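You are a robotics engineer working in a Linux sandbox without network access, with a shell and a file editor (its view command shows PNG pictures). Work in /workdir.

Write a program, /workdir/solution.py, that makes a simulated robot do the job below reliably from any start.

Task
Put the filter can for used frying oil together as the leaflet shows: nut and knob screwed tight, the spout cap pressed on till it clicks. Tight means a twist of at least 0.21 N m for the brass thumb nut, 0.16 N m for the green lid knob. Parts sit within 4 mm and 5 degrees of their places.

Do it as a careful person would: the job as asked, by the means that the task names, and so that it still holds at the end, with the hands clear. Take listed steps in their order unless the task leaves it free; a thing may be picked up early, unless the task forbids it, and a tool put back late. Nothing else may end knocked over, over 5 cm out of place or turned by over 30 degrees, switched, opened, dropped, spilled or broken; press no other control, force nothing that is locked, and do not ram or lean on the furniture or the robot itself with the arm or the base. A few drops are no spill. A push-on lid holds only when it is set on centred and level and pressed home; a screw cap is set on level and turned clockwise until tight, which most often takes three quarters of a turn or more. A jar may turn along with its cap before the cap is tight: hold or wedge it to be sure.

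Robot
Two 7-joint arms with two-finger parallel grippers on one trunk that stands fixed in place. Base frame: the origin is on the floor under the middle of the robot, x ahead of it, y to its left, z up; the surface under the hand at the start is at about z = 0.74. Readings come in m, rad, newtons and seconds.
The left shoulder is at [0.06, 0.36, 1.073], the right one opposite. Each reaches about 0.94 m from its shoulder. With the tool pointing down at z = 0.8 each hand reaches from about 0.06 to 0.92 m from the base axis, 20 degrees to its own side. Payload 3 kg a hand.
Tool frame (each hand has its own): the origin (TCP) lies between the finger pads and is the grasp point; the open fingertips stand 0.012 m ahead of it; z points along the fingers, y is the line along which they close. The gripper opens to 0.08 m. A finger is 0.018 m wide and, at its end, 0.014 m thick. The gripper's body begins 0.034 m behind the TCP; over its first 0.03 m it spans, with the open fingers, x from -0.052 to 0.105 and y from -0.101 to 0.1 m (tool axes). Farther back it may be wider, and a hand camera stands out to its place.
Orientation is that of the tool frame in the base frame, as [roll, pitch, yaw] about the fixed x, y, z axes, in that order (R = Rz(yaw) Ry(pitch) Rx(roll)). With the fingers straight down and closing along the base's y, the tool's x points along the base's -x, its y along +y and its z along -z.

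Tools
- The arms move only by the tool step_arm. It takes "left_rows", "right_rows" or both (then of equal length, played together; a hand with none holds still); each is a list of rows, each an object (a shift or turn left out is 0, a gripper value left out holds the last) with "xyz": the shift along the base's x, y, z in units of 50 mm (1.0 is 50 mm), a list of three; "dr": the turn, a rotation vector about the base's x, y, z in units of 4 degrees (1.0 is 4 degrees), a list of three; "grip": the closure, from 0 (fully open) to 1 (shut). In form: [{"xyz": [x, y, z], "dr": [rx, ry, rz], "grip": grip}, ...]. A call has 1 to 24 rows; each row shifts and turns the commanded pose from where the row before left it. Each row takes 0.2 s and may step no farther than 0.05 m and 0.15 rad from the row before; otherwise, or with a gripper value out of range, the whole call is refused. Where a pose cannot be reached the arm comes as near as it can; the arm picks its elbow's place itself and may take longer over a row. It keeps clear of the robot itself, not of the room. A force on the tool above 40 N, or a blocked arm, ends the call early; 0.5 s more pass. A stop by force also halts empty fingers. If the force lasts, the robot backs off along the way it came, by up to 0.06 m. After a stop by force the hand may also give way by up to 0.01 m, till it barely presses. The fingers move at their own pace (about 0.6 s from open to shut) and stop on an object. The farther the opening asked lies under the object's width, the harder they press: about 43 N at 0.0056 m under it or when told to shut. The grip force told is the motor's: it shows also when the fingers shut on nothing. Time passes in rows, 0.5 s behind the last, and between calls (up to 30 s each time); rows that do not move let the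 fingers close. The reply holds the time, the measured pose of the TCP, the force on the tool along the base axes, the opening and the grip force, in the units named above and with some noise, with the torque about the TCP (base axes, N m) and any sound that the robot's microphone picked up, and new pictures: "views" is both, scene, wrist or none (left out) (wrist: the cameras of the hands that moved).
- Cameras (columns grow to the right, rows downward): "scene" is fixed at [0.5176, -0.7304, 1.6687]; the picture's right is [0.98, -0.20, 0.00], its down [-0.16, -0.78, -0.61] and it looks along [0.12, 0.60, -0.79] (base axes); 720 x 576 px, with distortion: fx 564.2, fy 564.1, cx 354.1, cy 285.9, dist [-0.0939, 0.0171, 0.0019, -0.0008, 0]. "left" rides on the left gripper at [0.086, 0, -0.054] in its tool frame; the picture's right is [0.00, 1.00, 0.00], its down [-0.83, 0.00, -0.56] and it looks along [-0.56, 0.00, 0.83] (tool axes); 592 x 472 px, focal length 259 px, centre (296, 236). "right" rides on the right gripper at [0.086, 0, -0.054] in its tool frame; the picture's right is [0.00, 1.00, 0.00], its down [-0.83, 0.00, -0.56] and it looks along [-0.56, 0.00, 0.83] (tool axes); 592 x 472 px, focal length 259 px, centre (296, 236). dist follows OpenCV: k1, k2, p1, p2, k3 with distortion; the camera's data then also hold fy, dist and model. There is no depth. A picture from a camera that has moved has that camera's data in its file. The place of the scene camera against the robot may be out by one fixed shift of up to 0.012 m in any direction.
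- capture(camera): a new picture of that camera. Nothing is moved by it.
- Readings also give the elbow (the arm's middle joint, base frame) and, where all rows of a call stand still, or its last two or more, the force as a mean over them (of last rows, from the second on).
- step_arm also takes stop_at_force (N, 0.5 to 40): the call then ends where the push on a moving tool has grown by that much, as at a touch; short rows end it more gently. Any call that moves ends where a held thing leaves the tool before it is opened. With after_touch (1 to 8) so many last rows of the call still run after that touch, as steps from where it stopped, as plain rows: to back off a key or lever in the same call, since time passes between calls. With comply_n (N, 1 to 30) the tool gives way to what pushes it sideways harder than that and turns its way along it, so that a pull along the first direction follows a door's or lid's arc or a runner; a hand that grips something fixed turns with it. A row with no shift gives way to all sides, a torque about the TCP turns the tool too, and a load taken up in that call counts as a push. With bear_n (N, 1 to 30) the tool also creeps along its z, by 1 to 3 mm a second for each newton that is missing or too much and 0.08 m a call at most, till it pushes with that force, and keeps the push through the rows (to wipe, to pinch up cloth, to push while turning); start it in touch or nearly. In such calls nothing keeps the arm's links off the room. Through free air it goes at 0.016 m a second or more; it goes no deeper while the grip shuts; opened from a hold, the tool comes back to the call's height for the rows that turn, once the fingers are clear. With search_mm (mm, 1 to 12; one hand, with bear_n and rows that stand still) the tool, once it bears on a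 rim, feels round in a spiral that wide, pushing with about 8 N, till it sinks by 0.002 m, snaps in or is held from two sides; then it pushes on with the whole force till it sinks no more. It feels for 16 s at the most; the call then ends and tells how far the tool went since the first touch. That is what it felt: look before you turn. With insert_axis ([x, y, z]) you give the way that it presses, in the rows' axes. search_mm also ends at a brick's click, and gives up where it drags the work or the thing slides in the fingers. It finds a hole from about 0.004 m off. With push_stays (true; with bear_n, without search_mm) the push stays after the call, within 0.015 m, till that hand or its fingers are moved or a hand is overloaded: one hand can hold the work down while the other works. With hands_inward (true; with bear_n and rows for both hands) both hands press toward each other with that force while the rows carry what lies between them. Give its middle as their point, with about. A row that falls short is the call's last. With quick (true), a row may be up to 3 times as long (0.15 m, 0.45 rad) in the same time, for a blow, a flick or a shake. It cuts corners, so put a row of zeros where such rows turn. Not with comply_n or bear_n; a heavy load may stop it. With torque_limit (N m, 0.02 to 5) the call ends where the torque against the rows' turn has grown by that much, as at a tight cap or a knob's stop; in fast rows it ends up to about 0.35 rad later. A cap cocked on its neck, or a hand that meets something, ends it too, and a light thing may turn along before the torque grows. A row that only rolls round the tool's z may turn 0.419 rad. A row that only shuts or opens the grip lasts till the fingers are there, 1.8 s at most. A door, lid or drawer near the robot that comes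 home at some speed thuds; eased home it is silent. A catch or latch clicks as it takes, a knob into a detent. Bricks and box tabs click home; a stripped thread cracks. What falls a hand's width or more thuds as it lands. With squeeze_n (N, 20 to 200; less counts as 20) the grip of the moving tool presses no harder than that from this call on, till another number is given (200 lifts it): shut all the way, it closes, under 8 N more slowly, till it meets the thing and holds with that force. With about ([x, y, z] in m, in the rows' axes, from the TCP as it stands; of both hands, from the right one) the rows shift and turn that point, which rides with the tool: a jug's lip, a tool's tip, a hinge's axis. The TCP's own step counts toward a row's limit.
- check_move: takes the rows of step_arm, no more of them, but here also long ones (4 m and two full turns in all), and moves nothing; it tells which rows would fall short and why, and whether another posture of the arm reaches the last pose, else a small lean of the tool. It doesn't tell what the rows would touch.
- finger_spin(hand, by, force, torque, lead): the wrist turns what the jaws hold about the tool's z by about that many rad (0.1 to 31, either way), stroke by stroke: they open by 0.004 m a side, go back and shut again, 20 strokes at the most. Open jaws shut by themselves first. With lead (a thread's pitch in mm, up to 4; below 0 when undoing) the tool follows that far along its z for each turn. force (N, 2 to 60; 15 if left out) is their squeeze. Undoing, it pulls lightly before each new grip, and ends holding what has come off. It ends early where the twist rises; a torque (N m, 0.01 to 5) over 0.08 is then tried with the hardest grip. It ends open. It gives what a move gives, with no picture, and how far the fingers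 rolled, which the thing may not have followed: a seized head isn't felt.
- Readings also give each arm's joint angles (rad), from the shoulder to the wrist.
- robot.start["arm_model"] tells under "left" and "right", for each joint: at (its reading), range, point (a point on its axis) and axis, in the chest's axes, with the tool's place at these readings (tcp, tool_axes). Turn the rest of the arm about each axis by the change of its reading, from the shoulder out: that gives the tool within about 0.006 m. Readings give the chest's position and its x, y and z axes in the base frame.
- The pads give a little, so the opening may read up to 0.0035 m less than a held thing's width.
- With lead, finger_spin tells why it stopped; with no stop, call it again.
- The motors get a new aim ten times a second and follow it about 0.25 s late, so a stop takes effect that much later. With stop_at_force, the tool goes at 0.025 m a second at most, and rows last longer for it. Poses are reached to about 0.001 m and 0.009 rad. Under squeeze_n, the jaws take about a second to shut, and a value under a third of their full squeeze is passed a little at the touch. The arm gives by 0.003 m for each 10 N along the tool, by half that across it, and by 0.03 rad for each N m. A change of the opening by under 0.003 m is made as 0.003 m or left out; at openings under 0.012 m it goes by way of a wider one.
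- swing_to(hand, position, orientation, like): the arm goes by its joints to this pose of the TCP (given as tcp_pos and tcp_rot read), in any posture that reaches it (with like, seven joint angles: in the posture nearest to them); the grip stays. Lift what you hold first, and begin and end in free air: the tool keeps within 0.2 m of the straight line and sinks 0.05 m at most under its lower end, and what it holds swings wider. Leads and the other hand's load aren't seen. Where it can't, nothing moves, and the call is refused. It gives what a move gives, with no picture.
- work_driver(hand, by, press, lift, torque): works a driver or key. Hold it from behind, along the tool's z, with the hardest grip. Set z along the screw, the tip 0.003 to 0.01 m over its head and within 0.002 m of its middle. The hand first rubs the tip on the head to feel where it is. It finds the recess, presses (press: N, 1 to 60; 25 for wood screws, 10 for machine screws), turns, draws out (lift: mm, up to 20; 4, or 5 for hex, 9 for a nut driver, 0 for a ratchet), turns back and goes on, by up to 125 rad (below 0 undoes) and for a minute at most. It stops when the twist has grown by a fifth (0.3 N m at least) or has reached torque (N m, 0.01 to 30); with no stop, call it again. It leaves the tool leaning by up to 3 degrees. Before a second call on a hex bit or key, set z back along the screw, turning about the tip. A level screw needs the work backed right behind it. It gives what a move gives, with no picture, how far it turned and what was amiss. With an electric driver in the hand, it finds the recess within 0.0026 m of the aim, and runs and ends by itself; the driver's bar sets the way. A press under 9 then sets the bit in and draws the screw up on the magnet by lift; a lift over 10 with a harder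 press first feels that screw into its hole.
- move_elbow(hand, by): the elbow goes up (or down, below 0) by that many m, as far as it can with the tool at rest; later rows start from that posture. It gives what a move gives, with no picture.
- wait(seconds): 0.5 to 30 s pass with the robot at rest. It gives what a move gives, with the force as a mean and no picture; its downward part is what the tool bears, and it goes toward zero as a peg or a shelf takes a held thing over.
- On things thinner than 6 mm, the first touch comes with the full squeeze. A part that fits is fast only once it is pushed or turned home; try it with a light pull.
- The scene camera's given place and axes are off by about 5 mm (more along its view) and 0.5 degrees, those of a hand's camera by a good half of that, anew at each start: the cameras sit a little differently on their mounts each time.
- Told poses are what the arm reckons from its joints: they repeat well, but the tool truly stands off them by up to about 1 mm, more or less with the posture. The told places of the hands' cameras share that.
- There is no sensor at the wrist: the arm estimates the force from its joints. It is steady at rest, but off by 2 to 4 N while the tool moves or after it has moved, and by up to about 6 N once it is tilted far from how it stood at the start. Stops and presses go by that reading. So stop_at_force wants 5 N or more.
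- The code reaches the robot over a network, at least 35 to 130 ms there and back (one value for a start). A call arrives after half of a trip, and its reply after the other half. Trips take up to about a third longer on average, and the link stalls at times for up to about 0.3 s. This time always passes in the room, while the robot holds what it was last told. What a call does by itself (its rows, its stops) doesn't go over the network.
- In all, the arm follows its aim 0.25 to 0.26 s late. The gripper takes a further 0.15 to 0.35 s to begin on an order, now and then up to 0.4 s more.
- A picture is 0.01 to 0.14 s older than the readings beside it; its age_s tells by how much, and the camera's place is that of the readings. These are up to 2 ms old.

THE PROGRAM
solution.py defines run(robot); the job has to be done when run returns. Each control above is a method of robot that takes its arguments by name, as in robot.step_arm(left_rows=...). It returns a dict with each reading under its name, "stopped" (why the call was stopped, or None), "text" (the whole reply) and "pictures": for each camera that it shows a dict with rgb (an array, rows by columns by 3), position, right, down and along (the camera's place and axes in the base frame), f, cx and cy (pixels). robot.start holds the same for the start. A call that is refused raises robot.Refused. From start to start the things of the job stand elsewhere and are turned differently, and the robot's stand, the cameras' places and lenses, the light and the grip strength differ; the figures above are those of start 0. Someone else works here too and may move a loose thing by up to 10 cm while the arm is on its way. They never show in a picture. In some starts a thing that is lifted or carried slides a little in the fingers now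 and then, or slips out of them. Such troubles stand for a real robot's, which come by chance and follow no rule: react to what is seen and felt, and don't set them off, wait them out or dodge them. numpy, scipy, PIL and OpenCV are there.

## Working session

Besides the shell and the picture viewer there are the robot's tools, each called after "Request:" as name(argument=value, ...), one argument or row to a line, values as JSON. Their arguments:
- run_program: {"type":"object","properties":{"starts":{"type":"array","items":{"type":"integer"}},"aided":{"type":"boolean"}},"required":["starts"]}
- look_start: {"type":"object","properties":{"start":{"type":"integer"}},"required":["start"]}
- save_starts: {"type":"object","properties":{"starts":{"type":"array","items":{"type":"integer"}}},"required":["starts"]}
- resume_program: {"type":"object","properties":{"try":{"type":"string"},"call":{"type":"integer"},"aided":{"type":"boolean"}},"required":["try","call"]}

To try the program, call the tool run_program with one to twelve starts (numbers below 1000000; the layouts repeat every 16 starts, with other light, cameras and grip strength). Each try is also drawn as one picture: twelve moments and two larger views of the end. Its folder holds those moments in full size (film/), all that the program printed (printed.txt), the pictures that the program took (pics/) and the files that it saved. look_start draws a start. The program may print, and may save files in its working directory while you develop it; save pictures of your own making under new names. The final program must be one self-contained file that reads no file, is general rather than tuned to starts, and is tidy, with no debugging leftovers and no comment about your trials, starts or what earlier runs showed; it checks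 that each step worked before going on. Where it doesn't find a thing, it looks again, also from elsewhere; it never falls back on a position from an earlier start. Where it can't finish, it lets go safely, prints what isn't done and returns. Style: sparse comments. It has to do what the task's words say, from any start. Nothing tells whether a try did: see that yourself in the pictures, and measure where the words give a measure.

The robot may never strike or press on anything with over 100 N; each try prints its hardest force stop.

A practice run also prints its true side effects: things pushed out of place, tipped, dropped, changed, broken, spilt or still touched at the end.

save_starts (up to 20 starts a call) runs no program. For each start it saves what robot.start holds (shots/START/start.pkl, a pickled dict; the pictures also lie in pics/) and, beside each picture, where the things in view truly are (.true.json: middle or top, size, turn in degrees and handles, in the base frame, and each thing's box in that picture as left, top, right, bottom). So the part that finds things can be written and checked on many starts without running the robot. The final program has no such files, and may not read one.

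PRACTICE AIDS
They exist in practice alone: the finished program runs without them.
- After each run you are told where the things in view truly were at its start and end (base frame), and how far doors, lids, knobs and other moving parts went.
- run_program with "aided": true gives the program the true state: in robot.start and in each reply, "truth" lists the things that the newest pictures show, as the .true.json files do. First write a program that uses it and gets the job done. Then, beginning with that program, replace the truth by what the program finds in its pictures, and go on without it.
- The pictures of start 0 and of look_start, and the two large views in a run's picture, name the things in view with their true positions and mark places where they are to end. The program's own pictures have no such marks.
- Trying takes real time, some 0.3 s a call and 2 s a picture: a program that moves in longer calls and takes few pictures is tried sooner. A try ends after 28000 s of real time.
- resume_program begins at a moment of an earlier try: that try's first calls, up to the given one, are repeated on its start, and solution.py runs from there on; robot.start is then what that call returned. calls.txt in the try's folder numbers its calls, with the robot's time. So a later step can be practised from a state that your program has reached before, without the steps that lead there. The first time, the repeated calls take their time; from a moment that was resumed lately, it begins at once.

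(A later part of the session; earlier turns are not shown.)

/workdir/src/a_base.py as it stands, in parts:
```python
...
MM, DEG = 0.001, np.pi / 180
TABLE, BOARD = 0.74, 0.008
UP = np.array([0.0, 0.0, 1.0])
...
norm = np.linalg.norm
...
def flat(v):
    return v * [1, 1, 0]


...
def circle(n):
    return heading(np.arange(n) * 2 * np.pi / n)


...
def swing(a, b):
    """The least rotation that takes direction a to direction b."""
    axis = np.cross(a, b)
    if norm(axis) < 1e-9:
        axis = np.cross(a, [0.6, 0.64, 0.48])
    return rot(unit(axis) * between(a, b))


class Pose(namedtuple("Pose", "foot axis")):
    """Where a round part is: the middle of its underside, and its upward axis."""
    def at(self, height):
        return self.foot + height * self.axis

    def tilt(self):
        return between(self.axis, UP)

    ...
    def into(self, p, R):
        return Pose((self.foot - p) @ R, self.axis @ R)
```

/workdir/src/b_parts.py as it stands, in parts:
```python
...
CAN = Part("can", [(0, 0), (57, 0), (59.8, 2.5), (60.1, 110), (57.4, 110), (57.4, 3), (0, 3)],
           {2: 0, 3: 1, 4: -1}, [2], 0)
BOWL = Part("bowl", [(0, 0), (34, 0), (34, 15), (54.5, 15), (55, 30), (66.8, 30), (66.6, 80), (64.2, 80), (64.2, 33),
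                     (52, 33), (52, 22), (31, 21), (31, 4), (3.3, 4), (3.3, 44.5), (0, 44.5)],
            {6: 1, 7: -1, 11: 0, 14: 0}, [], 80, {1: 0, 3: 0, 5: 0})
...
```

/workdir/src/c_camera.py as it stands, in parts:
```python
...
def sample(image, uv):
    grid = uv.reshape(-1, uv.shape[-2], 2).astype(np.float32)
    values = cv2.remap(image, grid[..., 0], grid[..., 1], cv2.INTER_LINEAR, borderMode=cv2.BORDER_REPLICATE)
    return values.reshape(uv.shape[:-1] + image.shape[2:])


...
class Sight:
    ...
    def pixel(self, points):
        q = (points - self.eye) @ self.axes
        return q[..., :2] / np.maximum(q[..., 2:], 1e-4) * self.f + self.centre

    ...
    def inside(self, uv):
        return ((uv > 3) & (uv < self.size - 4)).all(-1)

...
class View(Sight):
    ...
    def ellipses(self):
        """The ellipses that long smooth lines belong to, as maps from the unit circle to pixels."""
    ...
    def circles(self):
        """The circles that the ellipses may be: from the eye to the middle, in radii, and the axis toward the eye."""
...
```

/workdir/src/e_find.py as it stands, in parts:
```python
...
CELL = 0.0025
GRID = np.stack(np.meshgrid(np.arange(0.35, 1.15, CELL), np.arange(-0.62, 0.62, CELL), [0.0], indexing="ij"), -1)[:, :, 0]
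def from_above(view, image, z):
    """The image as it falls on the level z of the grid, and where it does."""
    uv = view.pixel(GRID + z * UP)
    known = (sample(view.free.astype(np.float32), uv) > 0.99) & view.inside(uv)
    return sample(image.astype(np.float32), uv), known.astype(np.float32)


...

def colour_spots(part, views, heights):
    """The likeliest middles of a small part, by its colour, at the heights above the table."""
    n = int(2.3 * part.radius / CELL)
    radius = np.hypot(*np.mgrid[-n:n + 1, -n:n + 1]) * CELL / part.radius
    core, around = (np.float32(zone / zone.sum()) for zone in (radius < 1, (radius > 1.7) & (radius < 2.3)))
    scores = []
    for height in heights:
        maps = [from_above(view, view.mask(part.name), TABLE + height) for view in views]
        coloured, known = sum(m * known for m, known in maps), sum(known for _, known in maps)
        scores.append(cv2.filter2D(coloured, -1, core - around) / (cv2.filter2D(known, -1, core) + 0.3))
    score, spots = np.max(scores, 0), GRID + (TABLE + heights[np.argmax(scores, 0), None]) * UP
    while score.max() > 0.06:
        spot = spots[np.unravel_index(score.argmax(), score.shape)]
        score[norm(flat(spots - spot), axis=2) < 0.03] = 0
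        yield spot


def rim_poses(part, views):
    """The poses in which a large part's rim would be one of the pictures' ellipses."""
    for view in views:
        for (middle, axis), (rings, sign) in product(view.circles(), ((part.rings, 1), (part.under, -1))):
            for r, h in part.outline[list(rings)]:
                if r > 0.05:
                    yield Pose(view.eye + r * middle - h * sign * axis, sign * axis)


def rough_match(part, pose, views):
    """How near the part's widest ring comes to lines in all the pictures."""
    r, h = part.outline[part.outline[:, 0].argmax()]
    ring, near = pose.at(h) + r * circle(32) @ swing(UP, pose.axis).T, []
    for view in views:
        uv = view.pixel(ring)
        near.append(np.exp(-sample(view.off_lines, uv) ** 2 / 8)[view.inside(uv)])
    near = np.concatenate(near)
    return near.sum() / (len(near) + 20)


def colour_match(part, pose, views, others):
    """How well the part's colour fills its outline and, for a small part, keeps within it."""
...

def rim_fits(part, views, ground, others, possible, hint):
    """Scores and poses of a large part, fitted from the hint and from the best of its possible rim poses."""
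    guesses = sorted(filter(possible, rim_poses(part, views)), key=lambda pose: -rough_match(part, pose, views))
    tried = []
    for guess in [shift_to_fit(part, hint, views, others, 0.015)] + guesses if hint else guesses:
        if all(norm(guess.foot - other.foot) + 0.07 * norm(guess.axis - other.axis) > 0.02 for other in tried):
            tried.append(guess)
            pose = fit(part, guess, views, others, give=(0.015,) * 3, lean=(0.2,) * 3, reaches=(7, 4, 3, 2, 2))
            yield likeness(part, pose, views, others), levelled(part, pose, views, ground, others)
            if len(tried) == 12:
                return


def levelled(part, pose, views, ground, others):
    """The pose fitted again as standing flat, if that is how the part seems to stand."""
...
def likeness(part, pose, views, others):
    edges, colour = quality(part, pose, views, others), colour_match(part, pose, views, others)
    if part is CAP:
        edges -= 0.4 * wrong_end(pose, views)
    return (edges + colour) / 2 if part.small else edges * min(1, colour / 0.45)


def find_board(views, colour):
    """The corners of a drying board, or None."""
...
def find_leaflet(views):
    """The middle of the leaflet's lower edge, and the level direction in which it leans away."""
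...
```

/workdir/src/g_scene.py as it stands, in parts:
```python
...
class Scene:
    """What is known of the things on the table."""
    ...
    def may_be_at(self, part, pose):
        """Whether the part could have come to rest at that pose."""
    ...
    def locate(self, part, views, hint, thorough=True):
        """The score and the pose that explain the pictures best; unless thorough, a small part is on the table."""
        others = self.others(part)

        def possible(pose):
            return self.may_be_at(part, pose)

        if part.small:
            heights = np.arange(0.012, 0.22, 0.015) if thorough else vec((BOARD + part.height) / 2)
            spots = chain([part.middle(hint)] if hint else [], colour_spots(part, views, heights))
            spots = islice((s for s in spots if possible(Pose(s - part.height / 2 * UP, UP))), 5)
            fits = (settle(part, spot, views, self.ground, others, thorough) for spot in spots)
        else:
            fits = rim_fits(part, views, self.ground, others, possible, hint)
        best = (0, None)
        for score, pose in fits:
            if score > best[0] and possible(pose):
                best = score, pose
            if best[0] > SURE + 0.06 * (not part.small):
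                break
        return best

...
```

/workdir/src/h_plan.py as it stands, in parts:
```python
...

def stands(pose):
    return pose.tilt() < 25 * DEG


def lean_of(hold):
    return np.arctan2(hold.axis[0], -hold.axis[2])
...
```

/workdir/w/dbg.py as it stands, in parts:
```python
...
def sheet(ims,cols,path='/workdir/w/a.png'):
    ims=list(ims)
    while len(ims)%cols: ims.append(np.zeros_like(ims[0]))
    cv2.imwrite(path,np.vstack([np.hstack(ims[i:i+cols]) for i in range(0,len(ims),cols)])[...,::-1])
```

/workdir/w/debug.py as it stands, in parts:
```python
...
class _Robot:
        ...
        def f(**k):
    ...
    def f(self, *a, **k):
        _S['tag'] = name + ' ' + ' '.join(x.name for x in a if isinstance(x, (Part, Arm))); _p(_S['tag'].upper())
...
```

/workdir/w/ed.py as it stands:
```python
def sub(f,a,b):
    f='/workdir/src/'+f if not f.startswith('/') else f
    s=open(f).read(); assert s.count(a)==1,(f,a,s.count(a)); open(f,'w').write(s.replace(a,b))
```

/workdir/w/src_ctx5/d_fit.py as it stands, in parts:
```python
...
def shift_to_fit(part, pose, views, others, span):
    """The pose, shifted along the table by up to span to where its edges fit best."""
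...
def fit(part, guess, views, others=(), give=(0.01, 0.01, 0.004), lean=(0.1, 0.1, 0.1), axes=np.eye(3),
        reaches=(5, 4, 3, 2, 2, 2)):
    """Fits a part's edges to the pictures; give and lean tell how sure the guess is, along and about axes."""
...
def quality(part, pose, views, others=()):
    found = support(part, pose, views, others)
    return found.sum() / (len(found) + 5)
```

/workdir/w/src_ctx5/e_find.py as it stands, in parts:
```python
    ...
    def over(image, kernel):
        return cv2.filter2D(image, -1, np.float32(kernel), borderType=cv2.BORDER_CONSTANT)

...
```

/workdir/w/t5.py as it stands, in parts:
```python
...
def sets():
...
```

```bash
cd /workdir && cat w/debug.py w/resume.py w/t5.py w/t6.py w/dbg.py w/off.py w/plantest.py
```

```text
import pickle, traceback, time as _time
np.set_printoptions(precision=1, suppress=True, linewidth=220, legacy='1.25')
_N = {'cream oil can': CAN, 'filter bowl': BOWL, 'filter cartridge': CARTRIDGE, 'mesh sieve': SIEVE, 'oil can lid': LID,
      'brass thumb nut': NUT, 'green lid knob': KNOB, 'spout cap': CAP}
_T, _LOG, _S = {}, [], {'t': 0, 'tag': '', 'calls': 0, 't0': _time.time()}
def _p(*a):
    with open('dbg.txt', 'a') as f: print(f"[{_S['t']:.0f} c{_S['calls']} v{len(_LOG)} r{_time.time() - _S['t0']:.0f}]", *a, file=f)
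def _mm(v): return np.round(np.asarray(v) * 1000, 1)
def _err(part, pose):
    t = _T.get(part)
    if not t: return f'at {_mm(part.middle(pose))} tilt {pose.tilt()/DEG:.1f}'
    return f"err {_mm(part.middle(pose) - t['centre'])} tilt {pose.tilt()/DEG:.1f}/{t['tilt']}"
def _wrap(cls, name, after=None, before=None):
    if not hasattr(cls, name): return
    old = getattr(cls, name)
    def new(self, *a, **k):
        if before: before(self, *a, **k)
        r = old(self, *a, **k)
        if after: after(self, r, *a, **k)
        return r
    setattr(cls, name, new)
class _Robot:
    def __init__(s, r): s.r, s.start, s.Refused = r, r.start, r.Refused
    def __getattr__(s, n):
        def f(**k):
            r = getattr(s.r, n)(**k); _S['calls'] += 1; _S['t'] = r.get('t', _S['t'])
            _S['ey'] = max(_S.get('ey', 0), r['left_elbow'][1]) if 'left_elbow' in r else _S.get('ey', 0)
            if 'left_elbow' in r: _S.setdefault('trace', []).append((_S['t'], n, _S['tag'], {h: np.r_[r[h + '_tcp_pos'], r[h + '_tcp_rot'], r[h + '_elbow'], r[h + '_joint angles'], r[h + '_contact_force'], r[h + '_opening']] for h in SIDE}))
            st = r.get('stopped')
            if st and 'changed by as much' not in st: _p('STOP', st[:150])
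            for l in r['text'].splitlines():
                if l.startswith('heard') or not l.startswith(('t:', 'left', 'right', 'chest', 'stop', 'truth', 'picture')): _p('  >>', l[:160])
            return r
        return f
def _look(arm, view, *a):
    now = {_N[t['name']]: t for t in arm.readings.get('truth') or [] if t['name'] in _N}
    for part, t in now.items():
        if part in _T and norm(np.array(t['centre']) - _T[part]['centre']) > .012 and not (arm.load and arm.load.part is part):
            if _S.get('held') is not part and (part is CAN or part not in _S['job'].scene.fitted): _p('  MOVED', part.name, _T[part]['centre'], '->', t['centre'], 'tilt', t['tilt'], 'yaw', _T[part]['yaw'], t['yaw'])
    if arm.load: _S['held'] = arm.load.part
    _T.update(now)
    _LOG.append(dict(hand=arm.name, p=arm.p, R=arm.R, opening=arm.opening, tag=_S['tag'], truth={k.name: v for k, v in now.items()},
                     load=arm.load and (arm.load.part.name, tuple(arm.load.hold), tuple(arm.load.seen)), t=_S['t'], f=arm.camera.f, centre=arm.camera.centre,
                     poses={k.name: tuple(v) for k, v in _S['job'].scene.poses.items()}, fitted=[q.name for q in _S['job'].scene.fitted], spout=_S['job'].scene.spout))
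_wrap(Arm, 'look', _look)
def _tag(name):
    def f(self, *a, **k):
        _S['tag'] = name + ' ' + ' '.join(x.name for x in a if isinstance(x, (Part, Arm))); _p(_S['tag'].upper())
    return f
for _n in ('survey', 'pick', 'put_down', 'put_in', 'check_fitted', 'steady_can', 'make_room', 'centre_lid', 'reach_screw'): _wrap(Job, _n, before=_tag(_n))
_wrap(Job, '__init__', lambda j, r, *a: _S.update(job=j))
_wrap(Camera, 'calibrate', lambda c, r, v: _p('  calib', round(r, 2), _mm(c.shift[:3]), c.shift[3:] / DEG))
_wrap(Job, 'identify', lambda j, r, *a: _p('  ', ' | '.join(f'{q.name} {_err(q, ps)}' for q, ps in j.scene.poses.items() if q not in j.scene.fitted or q is j.scene.top())))
_wrap(Job, 'plan', lambda j, r, part: r and _p('  plan', r.name, f'lean {lean_of(r.hold)/DEG:.0f} cost {r.cost:.1f}'))
_wrap(Job, 'measure_loose', lambda j, r, part, views, *a: _p('  loose', _err(part, r), 'q', [round(quality(part, r, [v], j.scene.others(part)), 2) for v in views]))
_wrap(Job, 'measure_level', lambda j, r, part, g, views: _p('  level', part.name, _mm(r.foot), _err(part, r), 'q', [round(quality(part, r, [v], j.scene.others(part)), 2) for v in views]))
_wrap(Job, 'note_can', lambda j, r, *a: _p('  spout', round(bearing(j.scene.spout) / DEG), CAN in _T and _T[CAN]['yaw'] + 180))
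_wrap(Job, 'clasp', lambda j, r, arm, *a: a[-1] == 'handle' and _p('  clasp', _mm(arm.opening)))
def _load(j, r, arm, view):
    if not arm.load: return
    part, hold, seen = arm.load; t = _T.get(part)
    v = copy(view); v.load = None
    true = t and _mm((np.array(t['centre']) - arm.p) @ arm.R)
    _p('  load', 'hold', _mm(part.middle(hold)), f'{lean_of(hold)/DEG:.1f}', 'seen', _mm(part.middle(seen)), f'{lean_of(seen)/DEG:.1f}', 'true', true,
       f"tilt {hold.out_of(arm.p, arm.R).tilt()/DEG:.1f}/{t and t['tilt']}", 'q', round(quality(part, seen.out_of(*v.tool), [v]), 2), 'op', _mm(arm.opening), 'F', arm.read('grip_force'))
_wrap(Job, 'check_load', _load)
_wrap(Job, 'lower', lambda j, r, arm, seat, *a: _p('  lowered to', _mm(arm.load.hold.out_of(arm.p, arm.R).foot - seat.foot), 'F', arm.read('contact_force')))
def _step(arm, r, rows, **k):
    if 'bear_n' in k: _S['tz'] = arm.read('ft_torque')[2]; _S['sp'] = 'L' if len(rows) > 9 else 's'
    elif 'tz' in _S: _S.setdefault('tw', []).append('%s%.2f' % (_S['sp'], _S.pop('tz') - arm.read('ft_torque')[2]))
    if rows[0].get('grip') == 1: _S['op'] = arm.opening
    if arm.load: _S['op'] = arm.opening
_wrap(Arm, 'step', _step)
_wrap(Job, 'screw', lambda j, r, *a: _p('  strokes', *_S.pop('tw', [])))
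_wrap(Job, 'press_home', lambda j, r, arm: _p('  pressed', _mm(arm.p), arm.read('contact_force'), j.arms[OTHER[arm.name]].read('contact_force')))
def _rel(q):
    if q not in _T or CAN not in _T: return q.name
    s = heading(np.radians(_T[CAN]['yaw'] + 180.))
    return f"{q.name} {_mm(np.array(_T[q]['centre']) - _T[CAN]['centre'] - (.0013 + SPOUT_REACH * (q is CAP)) * s - (q.seat + q.height / 2 - .055) * UP)} {_T[q]['tilt']}"
_wrap(Job, 'check_fitted', lambda j, r, arm, part: (_p('  FITTED', _rel(part)), _dump()))
_wrap(Job, 'survey', lambda j, r, *a: _dump())
_wrap(Arm, 'call', lambda arm, r, control, **k: 'by' in k and _p('  elbow', arm.name, _mm(arm.read('elbow'))))
_wrap(Planner, 'freeing_shift', lambda j, r, *a: _p('  shift', r if r is None else _mm(r)))
_oi = Trouble.__init__
def _ti(self, *a):
    _oi(self, *a); _p('!!', type(self).__name__, *a, [f.name for f in traceback.extract_stack()[-6:-1] if f.name != 'new'], 'op', _mm(_S.get('op', 0)), *_S.pop('tw', []))
Trouble.__init__ = _ti
_run = run
def _finish():
    job = _S['job']
    _p('END', ' | '.join(_rel(q) for q in STEPS), 'cpu', round(_time.process_time()), 'elbow y max', _S.get('ey'))
    _dump()
def _dump():
    job = _S['job']
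    pickle.dump(dict(log=_LOG, trace=_S.get('trace'), cams={n: (a.camera.shift, a.camera.grey) for n, a in job.arms.items()}, boards=job.scene.boards, leaflet=job.scene.leaflet), open('dbg.pkl', 'wb'))
def run(robot):
    try:
        _run(_Robot(robot))
    except Exception:
        print('CRASH'); _p(traceback.format_exc())
    _finish()
_PARTS = {p.name: p for p in STEPS + [CAN, SPOUT]}
def restore(robot, run, v):
    d = pickle.load(open(f'/workdir/runs/{run}/dbg.pkl', 'rb')); e = d['log'][min(v, len(d['log']) - 1)]
    r = _Robot(robot); r.start = dict(robot.start)
    f = {x['hand']: x for x in d['log']}
    r.start['pictures'] = {h: dict(f=f[h]['f'], cx=f[h]['centre'][0] + .5, cy=f[h]['centre'][1] + .5, rgb=np.zeros((472, 592, 3))) for h in SIDE}
    job = Job(r); sc = job.scene; job.calibrated = True
    for h in SIDE: job.arms[h].camera.shift, job.arms[h].camera.grey = d['cams'][h]
    sc.boards, sc.leaflet, sc.spout = d['boards'], d['leaflet'], e['spout']
    sc.poses = {_PARTS[k]: Pose(*p) for k, p in e['poses'].items()}; sc.fitted = [_PARTS[k] for k in e['fitted']]
    job.fastened = set(sc.fitted) & {NUT, KNOB, CAP}
    if e['load'] and job.arms[e['hand']].opening < .06 and job.arms[e['hand']].read('grip_force') > 10:
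        job.arms[e['hand']].load = Load(_PARTS[e['load'][0]], Pose(*e['load'][1]), Pose(*e['load'][2]))
    return job
def resumed(body):
    def run(robot):
        try: body(robot)
        except Exception: print('CRASH'); _p(traceback.format_exc())
        _finish()
    return run
def go_on(job):
    done = all(job.persist(job.fit_part, part) for part in STEPS if part not in job.scene.fitted) and job.persist(job.centre_lid, KNOB)
    job.withdraw(); print('done', done)
def true_pose(part, axis=UP):
    return Pose(np.array(_T[part]['centre']) - axis * part.height / 2, axis)
def overturn(job, part, name, spot, lean=30, by=125, z=.87):
    """test helper: picks the part and lets it go turned over"""
    sc = job.scene
    R0 = rot(lean * DEG * Y) @ rot(np.pi * UP) @ DOWN
    def plan(part):
        o = [(norm(rotvec(R @ R0.T)) + 5 * (hold.foot[1] * SIDE[name] < -.01), hold, R) for c, hold in holds(part, sc.poses[part]) for p, R in tool_poses(hold, sc.poses[part]) if strain(name, p, R) < 9]
        c, hold, R = min(o, key=lambda o: o[0]); return Plan(c, name, hold, R)
    job.plan = plan; job.pick(part); del job.plan
    arm = job.arms[name]
    job.travel(arm, vec(*spot, .97), R0)
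    arm.step([row(turn=-by * DEG / 24 * Y)] * 24)
    arm.step([row((z - .97) / 5 * UP)] * 5)
    _p('turned', _mm(arm.p), arm.R[:, 2])
    arm.grip(.08); arm.step([row(vec(-.012, 0, .012))] * 8); arm.step([row(turn=(by - lean) * DEG / 24 * Y)] * 24)
    job.travel(arm, vec(*spot, 1.05), TIPPED); arm.look(); _p('landed', _T[part])
def portraits(job, part, name, n=2):
    arm = job.use(name); arm.grip(.08); _S['tag'] = 'portrait ' + part.name
    pose = job.scene.poses[part] = true_pose(part)
    for slant in (.4, 1.0)[:n]: job.look_at(arm, part, pose, slant)
    _p('portrait', _T[part])
from dbg import *
def sets():
    for f in RUNS:
        V,T,cams,q=loadrun(f); yield f.split('/')[-2],V['survey'],T,None
    for run in sorted(glob.glob('/workdir/runs/027_*')):
        V,d=load(run.split('/')[-1]); L=d['log']; i=0
        while i<len(L):
            if L[i]['tag'].startswith('survey'):
                j=i
                while j<len(L) and j<i+6 and L[j]['tag']==L[i]['tag']: j+=1
                T={}
                for e in L[i:j]: T.update({PARTS[k]:v for k,v in e['truth'].items()})
                if j-i==6: yield run.split('/')[-1]+f' v{i}',[V[k] for k in range(i,j)],T,V[i].scene
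                i=j
            else: i+=1
    for run,I in (('028_start0',(0,)),('028_start0',(1,2)),('028_start0',(3,4)),('029_start4',(5,)),('029_start4',(6,7)),('029_start4',(8,9))):
        V,d=load(run); yield run,[V[i] for i in I],{PARTS[k]:v for k,v in V[I[0]].e['truth'].items() if k==('bowl' if '028' in run else 'lid')},V[0].scene
if __name__=='__main__':
  import itertools
  for name,views,T,sc in itertools.islice(sets(),int(sys.argv[1]),None,2):
    sc=sc or Scene(); out=[]; t0=time.time()
    for part in (CAN,BOWL,SIEVE,LID):
        if part not in T: continue
        ok=lambda ps: -.025<part.lowest(ps)-TABLE<.2 and .33<ps.foot[0]<1.05 and abs(ps.foot[1])<.62
        f=list(rim_fits(part,views,sc.ground,[],ok))
        good=[(round(s,2),k) for k,(s,p) in enumerate(f) if norm(part.middle(p)-T[part]['centre'])<.006 and abs(p.tilt()/DEG-T[part]['tilt'])<5]
        bad=[(round(float(s),2),int(p.tilt()/DEG),int(1000*norm(part.middle(p)-T[part]['centre']))) for k,(s,p) in enumerate(f) if k not in [g[1] for g in good]]
        out.append(f"{part.name} {good and (float(max(good)[0]),good[0][1])} bad {max(bad,default=None)}")
    print(name,' | '.join(out),round(time.time()-t0,1),flush=True)
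from t5 import *
import itertools
class FakeJob(Job):
    def __init__(s,sc): s.scene=sc; s.arms={}; s.fastened=set(sc.fitted)&{NUT,KNOB,CAP}
only=sys.argv[2:] 
for name,views,T,sc in itertools.islice(sets(),int(sys.argv[1]),None,2):
    if name[:3]>'027' or only and not any(o in name for o in only): continue
    if ' v' in name and name[4:] not in ('start0 v0','start0 v11','start0 v72','start0 v101','start1 v17','start11 v16','start11 v27','start11 v46','start11 v62','start13 v40','start2 v66','start4 v49','start6 v17','start6 v29','start9 v22','start9 v67') and not name.endswith(' v0'): continue
    if sc is None:
        sc=Scene(); b=[find_board(views,c) for c in ("purple board","green board")]; sc.boards=[x for x in b if x is not None]; sc.leaflet=find_leaflet(views)
    sc.poses={}
    wanted=next((p for p in STEPS if p not in sc.fitted),KNOB); j=FakeJob(sc); t0=time.time()
    r=j.identify(views,wanted); out=[]
    for p in [sc.top()]+[p for p in STEPS if p not in sc.fitted]:
        if p not in sc.poses: out.append(p.name.upper()+' MISSING'); continue
        if p not in T: out.append(p.name+' ?'); continue
        e=norm(p.middle(sc.poses[p])-T[p]['centre'])*1000; dt=sc.poses[p].tilt()/DEG-T[p]['tilt']
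        if e>4 or abs(dt)>6: out.append(f"{p.name} {e:.0f}mm {sc.poses[p].tilt()/DEG:.0f}/{T[p]['tilt']}")
    print(name,wanted.name,round(r,2),'leaf',sc.leaflet and np.round(sc.leaflet[0][:2],2),' | '.join(out),round(time.time()-t0),'s',flush=True)
from off import *
import os
PARTS={p.name:p for p in STEPS+[CAN,SPOUT]}
def load(run):
    d=pickle.load(open(f'/workdir/runs/{run}/dbg.pkl','rb'))
    files=[f for f in sorted(glob.glob(f'/workdir/runs/{run}/pics/*.png'),key=lambda f:int(os.path.basename(f).split('_')[0])) if not os.path.basename(f).startswith('000')]
    if len(files)==len(d['log'])+1: files=files[1:]
    assert len(files)>=len(d['log']),(len(files),len(d['log']))
    files=files[:len(d['log'])]
    cams={}
    class L:
        def __len__(s): return len(files)
        def __getitem__(s,i):
            e=d['log'][i]; rgb=cv2.imread(files[i])[...,::-1].copy(); h=e['hand']
            if h not in cams:
                cams[h]=Camera(dict(f=e['f'],cx=e['centre'][0]+.5,cy=e['centre'][1]+.5,rgb=rgb)); cams[h].shift,cams[h].grey=d['cams'][h]
            ld=e['load'] and Load(PARTS[e['load'][0]],Pose(*e['load'][1]),Pose(*e['load'][2]))
            v=View(rgb,cams[h],e['p'],e['R'],e['opening'],ld); v.rgb=rgb; v.e=e
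            sc=Scene(); sc.boards,sc.leaflet,sc.spout=d['boards'],d['leaflet'],e['spout']; sc.poses={PARTS[k]:Pose(*p) for k,p in e['poses'].items()}; sc.fitted=[PARTS[k] for k in e['fitted']]; v.scene=sc
            return v
    return L(),d
def sheet(ims,cols,path='/workdir/w/a.png'):
    ims=list(ims)
    while len(ims)%cols: ims.append(np.zeros_like(ims[0]))
    cv2.imwrite(path,np.vstack([np.hstack(ims[i:i+cols]) for i in range(0,len(ims),cols)])[...,::-1])
import sys,glob,pickle,time
sys.path.insert(0,'/workdir/w')
from build import source
from mont import mont
exec(compile(source(),'sol','exec'))
np.set_printoptions(precision=2,suppress=True,linewidth=220)
NAMES={'cream oil can':CAN,'filter bowl':BOWL,'filter cartridge':CARTRIDGE,'mesh sieve':SIEVE,'oil can lid':LID,'brass thumb nut':NUT,'green lid knob':KNOB,'spout cap':CAP}
def mkview(r,h,cam):
    v=View(r['pictures'][h]['rgb'],cam,np.array(r[h+'_tcp_pos']),Rotation.from_euler('xyz',r[h+'_tcp_rot']).as_matrix(),r[h+'_opening'] or -.00205); v.rgb=r['pictures'][h]['rgb']; return v
def loadrun(f):
    log=pickle.load(open(f,'rb')); cams={h:Camera(log[0][1]['pictures'][h]) for h in SIDE}; V={}; T={}
    for tag,r in log:
        for h in r['pictures']: V.setdefault(tag,[]).append(mkview(r,h,cams[h]))
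        for t in r['truth']:
            if t['name'] in NAMES and (tag==t['name'] or t['name'] not in V): T[NAMES[t['name']]]=t
    q={h:cams[h].calibrate([v for v in V['survey']+V['park'] if v.camera is cams[h]]) for h in SIDE}
    for vs in V.values():
        for v in vs: v.mount(v.camera.shift)
    return {NAMES.get(k,k):v for k,v in V.items()},T,cams,q
def draw(part,pose,v,size=300,others=(),half=None,extra=()):
    c=v.pixel(part.middle(pose)); half=half or 1.35*max(part.radius,part.height*.7)*v.f/norm(part.middle(pose)-v.eye)+4; z=size/2/half
    M=np.array([[z,0,-(c[0]-half)*z],[0,z,-(c[1]-half)*z]])
    im=cv2.warpAffine(v.rgb,M,(size,size),flags=cv2.INTER_CUBIC)
    for pt,ps in ((part,pose),)+tuple(extra):
        for q in v.pixel(seen_contour(pt,ps,v,others)[0])@M[:,:2].T+M[:,2]:
            cv2.circle(im,(int(q[0]*8),int(q[1]*8)),9,(255,0,0),-1,cv2.LINE_AA,3)
    return np.ascontiguousarray(im[::-1,::-1])
RUNS=sorted(glob.glob('/workdir/runs/01[78]_*/log.pkl'))
from scenes import *
for k in (map(int,sys.argv[1:]) if sys.argv[1:] else sorted(SC)):
    sc=scene(k); out=[]
    for part in STEPS:
        t0=time.process_time(); s=part.name[:4]
        for n in range(4):
            pl=Planner(sc,sc.cloud(part)); plan=pl.take(part)
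            if not plan:
                sh=Planner(sc,sc.cloud()).freeing_shift(part)
                s+=f' SLIDE{sh}'
                if sh is None: break
                sc.shift_can(sh); continue
            s+=f' {plan.name[0]}{lean_of(plan.hold)/DEG:.0f} c{plan.cost:.1f}'
            if pl.put_in(plan.name,part,plan.hold)[1] is not None: break
            spot=sc.free_spots(part)[0]; c,(p,R)=pl.put_down(plan.name,part,plan.hold,spot)
            s+=f' >{plan.hold.out_of(p,R).tilt()/DEG:.0f}@{spot[:2]}'; sc.poses[part]=Pose(spot,UP)
        out.append(s+f' {time.process_time()-t0:.0f}s')
        sc.fitted.append(part); sc.put_can(sc.poses[CAN].foot)
    print(k,' | '.join(out),flush=True)
```

```bash
cd /workdir && sed -n 1,110p w/src_ctx5/e_find.py; grep -n "def identify" -A45 w/src_ctx5/i_job.py; cat w/scenes.py
```

```text
CELL = 0.0025
GRID = np.stack(np.meshgrid(np.arange(0.2, 1.15, CELL), np.arange(-0.72, 0.78, CELL), [0.0], indexing="ij"), -1)[:, :, 0]


def from_above(view, image, z):
    """The image as it falls on the level z of the grid, and where it does."""
    uv = view.pixel(GRID + z * UP)
    known = (sample(view.free.astype(np.float32), uv) > 0.99) & view.inside(uv)
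    return sample(image.astype(np.float32), uv), known.astype(np.float32)


def share_from_above(views, colour, z):
    maps = [from_above(view, view.mask(colour), z) for view in views]
    return sum(m * known for m, known in maps) / (sum(known for _, known in maps) + 0.01)


def proposals(part, views, base, count=3):
    """Likely places of a part: small ones by their colour, large ones by their rim."""
    r, h = part.outline[part.outline[:, 0].argmax()]
    n = int((2.3 if part.small else 1.1) * r / CELL)
    x, y = np.mgrid[-n:n + 1, -n:n + 1] * CELL
    radius, total, weight = np.hypot(x, y), 0, 0.3

    def over(image, kernel):
        return cv2.filter2D(image, -1, np.float32(kernel), borderType=cv2.BORDER_CONSTANT)

    for view in views:
        if part.small:
            mask, known = from_above(view, view.mask(part.name), base + part.height / 2)
            core, around = radius < r, (radius > 1.7 * r) & (radius < 2.3 * r)
            total += over(mask * known, core / core.sum() - around / around.sum())
        else:
            grey, known = from_above(view, np.log(view.tones[..., 0] + 15), base + h)
            slope = cv2.Sobel(grey, -1, 1, 0) * 1j + cv2.Sobel(grey, -1, 0, 1)
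            edge = slope ** 2 / (np.abs(slope) ** 2 + 0.3) * known
            core = np.exp(-0.5 * ((radius - r) / CELL) ** 2)
            ring = core / core.sum() * np.exp(2j * np.arctan2(y, x))
            total += over(np.float32(edge.real), ring.real) + over(np.float32(edge.imag), ring.imag)
        weight += over(known, core / core.sum())
    score, found = total / weight, []
    while len(found) < count and score.max() > 0.06:
        found.append(GRID[np.unravel_index(score.argmax(), score.shape)] + base * UP)
        score[norm(GRID[..., :2] - found[-1][:2], axis=2) < max(0.03, 0.6 * r)] = 0
    return found


def colour_match(part, pose, views):
    """How well the part's colour fills its outline and, for a small part, keeps within it."""
    both, either = 0, 1
    for view in views:
        if view.shows(part.middle(pose)[None])[0]:
            drawn = np.zeros(view.free.shape, np.uint8)
            hull = cv2.convexHull(np.rint(view.pixel(part.surface(pose)) * 8).astype(np.int32))
            cv2.fillConvexPoly(drawn, hull, 1, shift=3)
            inside = drawn > 0
            if part.small:
                span = part.radius * view.f / norm(pose.foot - view.eye)
                cv2.polylines(drawn, [hull], True, 1, int(np.clip(span, 2, 30)), shift=3)
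            coloured = view.mask(part.name) & (drawn > 0) & view.free
            both += (coloured & inside).sum()
            either += (coloured | inside & view.free).sum()
    return both / either


def resting_poses(part, spot, ground):
    """The ways in which the part may rest at the spot, each with a bonus for being likely."""
    under = ground(spot + part.radius * circle(16))
    middle = flat(spot) + (under.mean() + part.height / 2) * UP
    yield Pose(middle - part.height / 2 * UP, UP), 0.04
    if np.ptp(under) > 0 and part not in (NUT, KNOB, CAP):
        axis = unit(UP - 0.16 * unit((under - under.mean()) @ circle(16)))
        yield Pose(middle - part.height / 2 * axis, axis), 0.03
    if part.small:
        for way in circle(12 if part in (KNOB, CAP) else 7):
            axis = unit(way + 0.25 * UP * (part is KNOB))
            yield Pose(flat(spot) + (under.min() + part.radius) * UP - part.height / 2 * axis, axis), 0
    if part in (KNOB, CAP):
        yield Pose(middle + part.height / 2 * UP, -UP), 0


def settle(part, spot, views, ground, others=(), lift=0):
    """The score and the pose, near the spot and about lift above the ground, that explains the pictures best."""
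    ranked = []
    for (foot, axis), bonus in resting_poses(part, spot, ground):
        pose = shift_to_fit(part, Pose(foot + lift * UP, axis), views, others, 0.012 if part.small else 0.02)
        ranked.append((likeness(part, pose, views, others) + bonus, pose, bonus))
    best = (0, None)
    for _, pose, bonus in sorted(ranked, key=lambda r: -r[0])[:5]:
        pose = fit(part, pose, views, others, give=(0.01, 0.01, 0.003), lean=(0.1, 0.1, 0.25))
        best = max(best, (likeness(part, pose, views, others) + bonus, pose), key=lambda b: b[0])
    return best[0], best[1] and levelled(part, best[1], views, ground, others)


def levelled(part, pose, views, ground, others):
    """The pose fitted again as standing flat, if that is how the part seems to stand."""
    under = ground(pose.foot + (part.radius - 2 * MM) * circle(24))
    if pose.tilt() > (12 if part.radius < 0.02 else 3) * DEG or np.ptp(under) or abs(pose.foot[2] - under[0]) > 5 * MM:
        return pose
    guess = Pose(flat(part.middle(pose)) + under[0] * UP, UP)
    return fit(part, guess, views, others, give=(0.005, 0.005, 0.05 * MM), lean=(1e-4,) * 3, reaches=(3, 2, 2))


def wrong_end(pose, views):
    """How much speaks against the cap being this way round: its top is even, its open end is shaded inside."""
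    disc = np.vstack([r * circle(12) for r in vec(2, 4.5, 7) * MM]) @ swing(UP, pose.axis).T
    votes = []
    for view in views:
        facing = unit(view.eye - CAP.middle(pose)) @ pose.axis
        end = pose.at(CAP.height * (facing > 0)) + disc
        if abs(facing) > 0.35 and view.shows(end).all():
93:    def identify(self, views, wanted):
94-        """Finds the can and the loose parts; returns whether the can and the wanted part are accounted for."""
95-        scene, held = self.scene, self.holder() and self.holder().load.part
96-        for top in [scene.top()] + [wanted] * (not wanted.small and not held):
97-            pose = self.search(top, views, [], top.seat)
98-            if pose is None:
99-                continue
100-            scene.poses, scene.spout = {top: pose}, 0 * UP
101-            self.note_can(pose.foot, views)
102-            scene.poses.update({part: scene.seat(part) for part in self.fastened})
103-            for part in sorted(STEPS, key=lambda part: -part.radius):
104-                # The part whose turn it is may have come to rest on the can.
105-                for lift in [0, part.seat, scene.top().seat + 0.012] if part is wanted and part.small else [0]:
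106-                    if part not in scene.poses and part is not held:
107-                        pose = self.search(part, views, scene.others(part), lift)
108-                        scene.poses.update({part: pose} if pose else {})
109-            if held or wanted in scene.poses:
110-                return True
111-        return False
112-
113-    def search(self, part, views, others, lift):
114-        scene, best = self.scene, (LIKE_ENOUGH, None)
115-        for spot in proposals(part, views, TABLE + max(lift, BOARD / 2), 4):
116-            taken = any(norm(flat(spot - other.middle(pose))) < 0.8 * other.radius for other, pose in others)
117-            if (lift or not taken) and scene.beyond_leaflet(spot) < 0.02 and best[0] < 0.72:
118-                best = max(best, settle(part, spot, views, scene.ground, others, lift), key=lambda b: b[0])
119-        return best[1]
120-
121-    def note_can(self, middle, views):
122-        scene = self.scene
123-        covers = [(part, Pose(flat(middle) + (TABLE + part.seat) * UP, UP)) for part in scene.fitted if not part.small]
124-        scene.spout = find_spout(flat(middle) + TABLE * UP, views, covers, scene.spout)
125-        scene.put_can(middle)
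126-
127-    def look_at(self, arm, part, pose, slant=0.55):
128-        """Two close pictures of the part from different sides."""
129-        planner, views = self.planner(arm=arm), []
130-        over_can = norm(flat(pose.foot - self.scene.seat(CAN).foot)) < 0.12 and pose.foot[2] > TABLE + 0.05
131-        lowest = self.scene.height() + 0.02 if over_can or part is CAN else TABLE + 0.06
132-        for _ in range(2):
133-            vantage = planner.vantage(arm, part, pose, [view.eye for view in views], lowest, slant)
134-            if vantage is None:
135-                raise Trouble(f"the {arm.name} hand cannot get a look at the {part.name}")
136-            self.travel(arm, *vantage)
137-            views.append(arm.look())
138-        return views
from off import *
import os
def build():
    out={}
    for f in RUNS:
        V,T,cams,q=loadrun(f)
        sc=Scene(); views=V['survey']+V['park']
        sc.boards=[find_board(views,c) for c in ("purple board","green board")]; sc.leaflet=find_leaflet(views)
        for part,t in T.items():
            sc.poses[part]=settle(part,np.array(t['centre']),V.get(part,views),sc.ground)[1]
        sc.spout=find_spout(flat(sc.poses[CAN].foot)+TABLE*UP,views,sc.others(None))
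        out[int(f.split('/')[-2][9:])]=dict(boards=sc.boards,leaflet=sc.leaflet,spout=sc.spout,poses={k.name:tuple(v) for k,v in sc.poses.items()})
    pickle.dump(out,open('/workdir/w/scenes.pkl','wb'))
if not os.path.exists('/workdir/w/scenes.pkl'): build()
PARTS={p.name:p for p in STEPS+[CAN,SPOUT]}
SC=pickle.load(open('/workdir/w/scenes.pkl','rb'))
def scene(k,upto=None):
    d=SC[k]; sc=Scene(); sc.boards,sc.leaflet,sc.spout=d['boards'],d['leaflet'],d['spout']
    sc.poses={PARTS[n]:Pose(*p) for n,p in d['poses'].items()}
    for part in STEPS[:STEPS.index(upto)] if upto else []:
        sc.fitted.append(part); sc.put_can(sc.poses[CAN].foot)
    return sc
```

```bash
cd /workdir && cat > /tmp/e1.py <<'EOF'
import sys; sys.path.insert(0,'/workdir/w')
from ed import sub
sub('e_find.py','''def rim_poses(part, views):
    """The poses in which a large part's rim would be one of the pictures' ellipses."""
    for view in views:
        for (middle, axis), (rings, sign) in product(view.circles(), ((part.rings, 1), (part.under, -1))):
            for r, h in part.outline[list(rings)]:
                if r > 0.05:
                    yield Pose(view.eye + r * middle - h * sign * axis, sign * axis)


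def rough_match(part, pose, views):
    """How near the part's widest ring comes to lines in all the pictures."""
    r, h = part.outline[part.outline[:, 0].argmax()]
    ring, near = pose.at(h) + r * circle(32) @ swing(UP, pose.axis).T, []
    for view in views:
        uv = view.pixel(ring)
        near.append(np.exp(-sample(view.off_lines, uv) ** 2 / 8)[view.inside(uv)])
    near = np.concatenate(near)
    return near.sum() / (len(near) + 20)
''','''def level_poses(part, views, base):
    """The likeliest poses of a large part that stands level on that base, by its rim."""
    r, h = max(part.outline, key=lambda corner: corner @ [1, 0.02])
    n = int(1.1 * r / CELL)
    x, y = np.mgrid[-n:n + 1, -n:n + 1] * CELL
    band = np.exp(-0.5 * ((np.hypot(x, y) - r) / CELL) ** 2)
    edges, seen = 0, 0
    for view in views:
        grey, known = from_above(view, np.log(view.tones[..., 0] + 15), base + h)
        slope = cv2.Sobel(grey, -1, 1, 0) * 1j + cv2.Sobel(grey, -1, 0, 1)
        edges, seen = edges + slope ** 2 / (np.abs(slope) ** 2 + 0.3) * known, seen + known
    along = np.exp(2j * np.arctan2(y, x))
    score = (over(edges.real, band * along.real) + over(edges.imag, band * along.imag)) / band.sum()
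    score /= over(seen, band / band.sum()) + 0.3
    return [Pose(spot, UP) for spot in islice(peaks(score, GRID + base * UP), 4)]


def rim_poses(part, views):
    """The poses in which one of a large part's rings would be one of the pictures' ellipses, the likeliest first."""
    found = []
    for view in views:
        for (middle, axis), (rings, sign) in product(view.circles(), ((part.rings, 1), (part.under, -1))):
            for r, h in part.outline[list(rings)]:
                if r > 0.05:
                    ring = view.eye + r * (middle + circle(32) @ swing(UP, axis).T)
                    found.append((on_lines(ring, views), Pose(view.eye + r * middle - h * sign * axis, sign * axis)))
    return [pose for _, pose in sorted(found, key=lambda f: -f[0])]


def on_lines(points, views):
    """How near the points come to lines in all the pictures."""
    near = []
    for view in views:
        uv = view.pixel(points)
        near.append(np.exp(-sample(view.off_lines, uv) ** 2 / 8)[view.inside(uv)])
    near = np.concatenate(near)
    return near.sum() / (len(near) + 20)
''')
sub('e_find.py','''def colour_spots(part, views, heights):''','''def over(image, kernel):
    return cv2.filter2D(np.float32(image), -1, np.float32(kernel), borderType=cv2.BORDER_CONSTANT)


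def peaks(score, spots):
    while score.max() > 0.06:
        spot = spots[np.unravel_index(score.argmax(), score.shape)]
        score[norm(flat(spots - spot), axis=2) < 0.03] = 0
        yield spot


def colour_spots(part, views, heights):''')
sub('e_find.py','''    core, around = (np.float32(zone / zone.sum()) for zone in''','''    core, around = (zone / zone.sum() for zone in''')
sub('e_find.py','''        scores.append(cv2.filter2D(coloured, -1, core - around) / (cv2.filter2D(known, -1, core) + 0.3))
    score, spots = np.max(scores, 0), GRID + (TABLE + heights[np.argmax(scores, 0), None]) * UP
    while score.max() > 0.06:
        spot = spots[np.unravel_index(score.argmax(), score.shape)]
        score[norm(flat(spots - spot), axis=2) < 0.03] = 0
        yield spot
''','''        scores.append(over(coloured, core - around) / (over(known, core) + 0.3))
    return peaks(np.max(scores, 0), GRID + (TABLE + heights[np.argmax(scores, 0), None]) * UP)
''')
sub('e_find.py','''def rim_fits(part, views, ground, others, possible, hint):
    """Scores and poses of a large part, fitted from the hint and from the best of its possible rim poses."""
    guesses = sorted(filter(possible, rim_poses(part, views)), key=lambda pose: -rough_match(part, pose, views))
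    tried = []
    for guess in [shift_to_fit(part, hint, views, others, 0.015)] + guesses if hint else guesses:
        if all(norm(guess.foot - other.foot) + 0.07 * norm(guess.axis - other.axis) > 0.02 for other in tried):
            tried.append(guess)
            pose = fit(part, guess, views, others, give=(0.015,) * 3, lean=(0.2,) * 3, reaches=(7, 4, 3, 2, 2))
            yield likeness(part, pose, views, others), levelled(part, pose, views, ground, others)
            if len(tried) == 12:
                return
''','''def rim_fits(part, guesses, views, ground, others):
    """Scores and poses of a large part, fitted from those guesses that differ."""
    tried = []
    for guess in guesses:
        if all(norm(guess.foot - other.foot) + 0.07 * norm(guess.axis - other.axis) > 0.008 for other in tried):
            tried.append(guess)
            pose = shift_to_fit(part, guess, views, others, 0.015)
            pose = fit(part, pose, views, others, give=(0.01, 0.01, 0.008), lean=(0.15,) * 3, reaches=(7, 4, 3, 2, 2))
            yield likeness(part, pose, views, others) - 0.05 * (not stands(pose)), levelled(part, pose, views, ground, others)
''')
sub('h_plan.py','''def stands(pose):
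    return pose.tilt() < 25 * DEG


''','')
sub('a_base.py','''        return Pose((self.foot - p) @ R, self.axis @ R)
''','''        return Pose((self.foot - p) @ R, self.axis @ R)


def stands(pose):
    return pose.tilt() < 25 * DEG
''')
sub('g_scene.py','''            fits = rim_fits(part, views, self.ground, others, possible, hint)
''','''            guesses = chain([hint] if hint else [], level_poses(part, views, TABLE + part.seat),
                            level_poses(part, views, TABLE + BOARD / 2), rim_poses(part, views))
            fits = islice(rim_fits(part, filter(possible, guesses), views, self.ground, others), 24)
''')
EOF
python /tmp/e1.py && cd w && (timeout 560 python t6.py 0 > /tmp/o0 2>&1 & timeout 560 python t6.py 1 > /tmp/o1 2>&1; wait; cat /tmp/o0 /tmp/o1)
```

```text
017_start2 bowl 0.69 leaf [ 0.84 -0.38] nut 3mm 13/0 15 s
018_start1 bowl 0.64 leaf [ 0.84 -0.26]  11 s
018_start12 bowl 0.72 leaf [ 0.84 -0.14]  10 s
018_start14 bowl 0.8 leaf [ 0.89 -0.31]  6 s
018_start3 bowl 0.76 leaf [ 0.89 -0.31] nut 1mm 12/0 8 s
018_start7 bowl 0.7 leaf [ 0.94 -0.26]  13 s
027_start0 v0 bowl 0.62 leaf [ 0.94 -0.36] nut 1mm 13/0 20 s
027_start0 v72 cap 0.83 leaf [ 0.94 -0.36]  6 s
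027_start1 v17 cartridge 0.89 leaf [ 0.84 -0.25]  11 s
027_start11 v16 cartridge 0.85 leaf [ 0.84 -0.36]  11 s
027_start11 v46 nut 0.8 leaf [ 0.84 -0.36]  10 s
027_start13 v40 sieve 0.74 leaf [ 0.89 -0.19] cap 7mm 0/88 15 s
027_start2 v66 cap 0.72 leaf [ 0.84 -0.38] cap 0mm 96/89 6 s
027_start4 v49 knob 0.78 leaf [ 0.83 -0.32]  6 s
027_start6 v17 cartridge 0.89 leaf [ 0.89 -0.21]  11 s
027_start9 v22 cartridge 0.8 leaf [ 0.84 -0.31]  16 s
018_start0 bowl 0.66 leaf [ 0.94 -0.36]  13 s
018_start10 bowl 0.69 leaf [ 0.84 -0.26] knob 2mm 86/77 13 s
018_start13 bowl 0.45 leaf [ 0.89 -0.19] can 89mm 0/0 | BOWL MISSING | cap 1mm 15/89 14 s
018_start15 bowl 0.65 leaf [ 0.84 -0.16]  13 s
018_start5 bowl 0.76 leaf [ 0.84 -0.31]  10 s
018_start8 bowl 0.67 leaf [ 0.88 -0.24]  15 s
027_start0 v11 bowl 0.66 leaf [ 0.94 -0.36]  21 s
027_start0 v101 cap 0.83 leaf [ 0.94 -0.36]  6 s
027_start1 v0 bowl 0.63 leaf [ 0.84 -0.25]  15 s
027_start11 v0 bowl 0.76 leaf [ 0.84 -0.36]  13 s
027_start11 v27 cartridge 0.88 leaf [ 0.84 -0.36]  11 s
027_start11 v62 nut 0.76 leaf [ 0.84 -0.36] nut 1mm 0/180 10 s
027_start13 v0 bowl 0.39 leaf [ 0.89 -0.19] BOWL MISSING | cap 3mm 13/89 21 s
027_start2 v0 bowl 0.7 leaf [ 0.84 -0.38] nut 2mm 12/0 | cap 0mm 96/89 17 s
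027_start4 v0 bowl 0.74 leaf [ 0.83 -0.32]  12 s
027_start6 v0 bowl 0.75 leaf [ 0.89 -0.21]  12 s
027_start6 v29 cartridge 0.43 leaf [ 0.89 -0.21] CARTRIDGE MISSING 22 s
027_start9 v0 bowl 0.71 leaf [ 0.84 -0.31]  20 s
027_start9 v67 lid 0.77 leaf [ 0.84 -0.31]  10 s
```

```bash
cd /workdir/w && cat > t7.py <<'EOF'
from t5 import *
name,views,T,sc=next(s for s in sets() if s[0]==sys.argv[1])
sheet([v.rgb[::-1,::-1] for v in views[:6]],3)
if sc is None:
    sc=Scene(); b=[find_board(views,c) for c in ("purple board","green board")]; sc.boards=[x for x in b if x is not None]; sc.leaflet=find_leaflet(views)
sc.poses={}
for part in (CAN,BOWL):
    print(part.name,T[part])
    tp=Pose(np.array(T[part]['centre'])-part.height/2*UP,UP); tp=fit(part,tp,views); print('true',likeness(part,tp,views,[]),quality(part,tp,views),colour_match(part,tp,views,[]),sc.may_be_at(part,tp),[round(quality(part,tp,[v]),2) for v in views])
    g=level_poses(part,views,TABLE+.004)
    print([ (p.foot,sc.may_be_at(part,p)) for p in g])
    for s,p in rim_fits(part,g,views,sc.ground,[]): print(round(s,2),part.middle(p),p.tilt()/DEG)
EOF
python t7.py 018_start13
```

```text
can {'name': 'cream oil can', 'centre': [0.623, 0.041, 0.795], 'size': [0.232, 0.12, 0.11], 'yaw': -91.0, 'tilt': 0, 'foot_top_z': [0.74, 0.85]}
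true 0.03532520807549341 0.0694645776256271 0.2288410032469196 True [np.float64(0.06), np.float64(0.08), np.float64(0.04), np.float64(0.09)]
[(array([0.7 , 0.08, 0.74]), np.True_), (array([ 0.73, -0.19,  0.74]), np.True_), (array([0.88, 0.15, 0.74]), np.True_), (array([ 0.9 , -0.45,  0.74]), np.True_)]
0.69 [0.7  0.08 0.8 ] 0.0009258260953407717
0.0 [ 0.73 -0.18  0.8 ] 9.379083361534409e-05
0.05 [0.89 0.15 0.79] 0.0001294333237513416
0.0 [ 0.9  -0.45  0.8 ] 9.965531164597463
bowl {'name': 'filter bowl', 'centre': [0.914, 0.147, 0.78], 'size': [0.133, 0.133, 0.08], 'yaw': -60.0, 'tilt': 0, 'foot_top_z': [0.74, 0.82]}
true 0.65177459855636 0.65177459855636 0.993343190598137 False [np.float64(0.45), np.float64(0.67), np.float64(0.51), np.float64(0.77)]
[(array([0.91, 0.14, 0.74]), np.True_), (array([0.6 , 0.31, 0.74]), np.True_), (array([0.71, 0.1 , 0.74]), np.True_), (array([0.93, 0.48, 0.74]), np.False_)]
0.65 [0.91 0.15 0.78] 0.0002046778755024386
0.2 [0.61 0.31 0.76] 5.371008500015484
0.23 [0.71 0.11 0.78] 0.00024569255917669496
0.3 [0.93 0.5  0.78] 0.00018329110430038544
```

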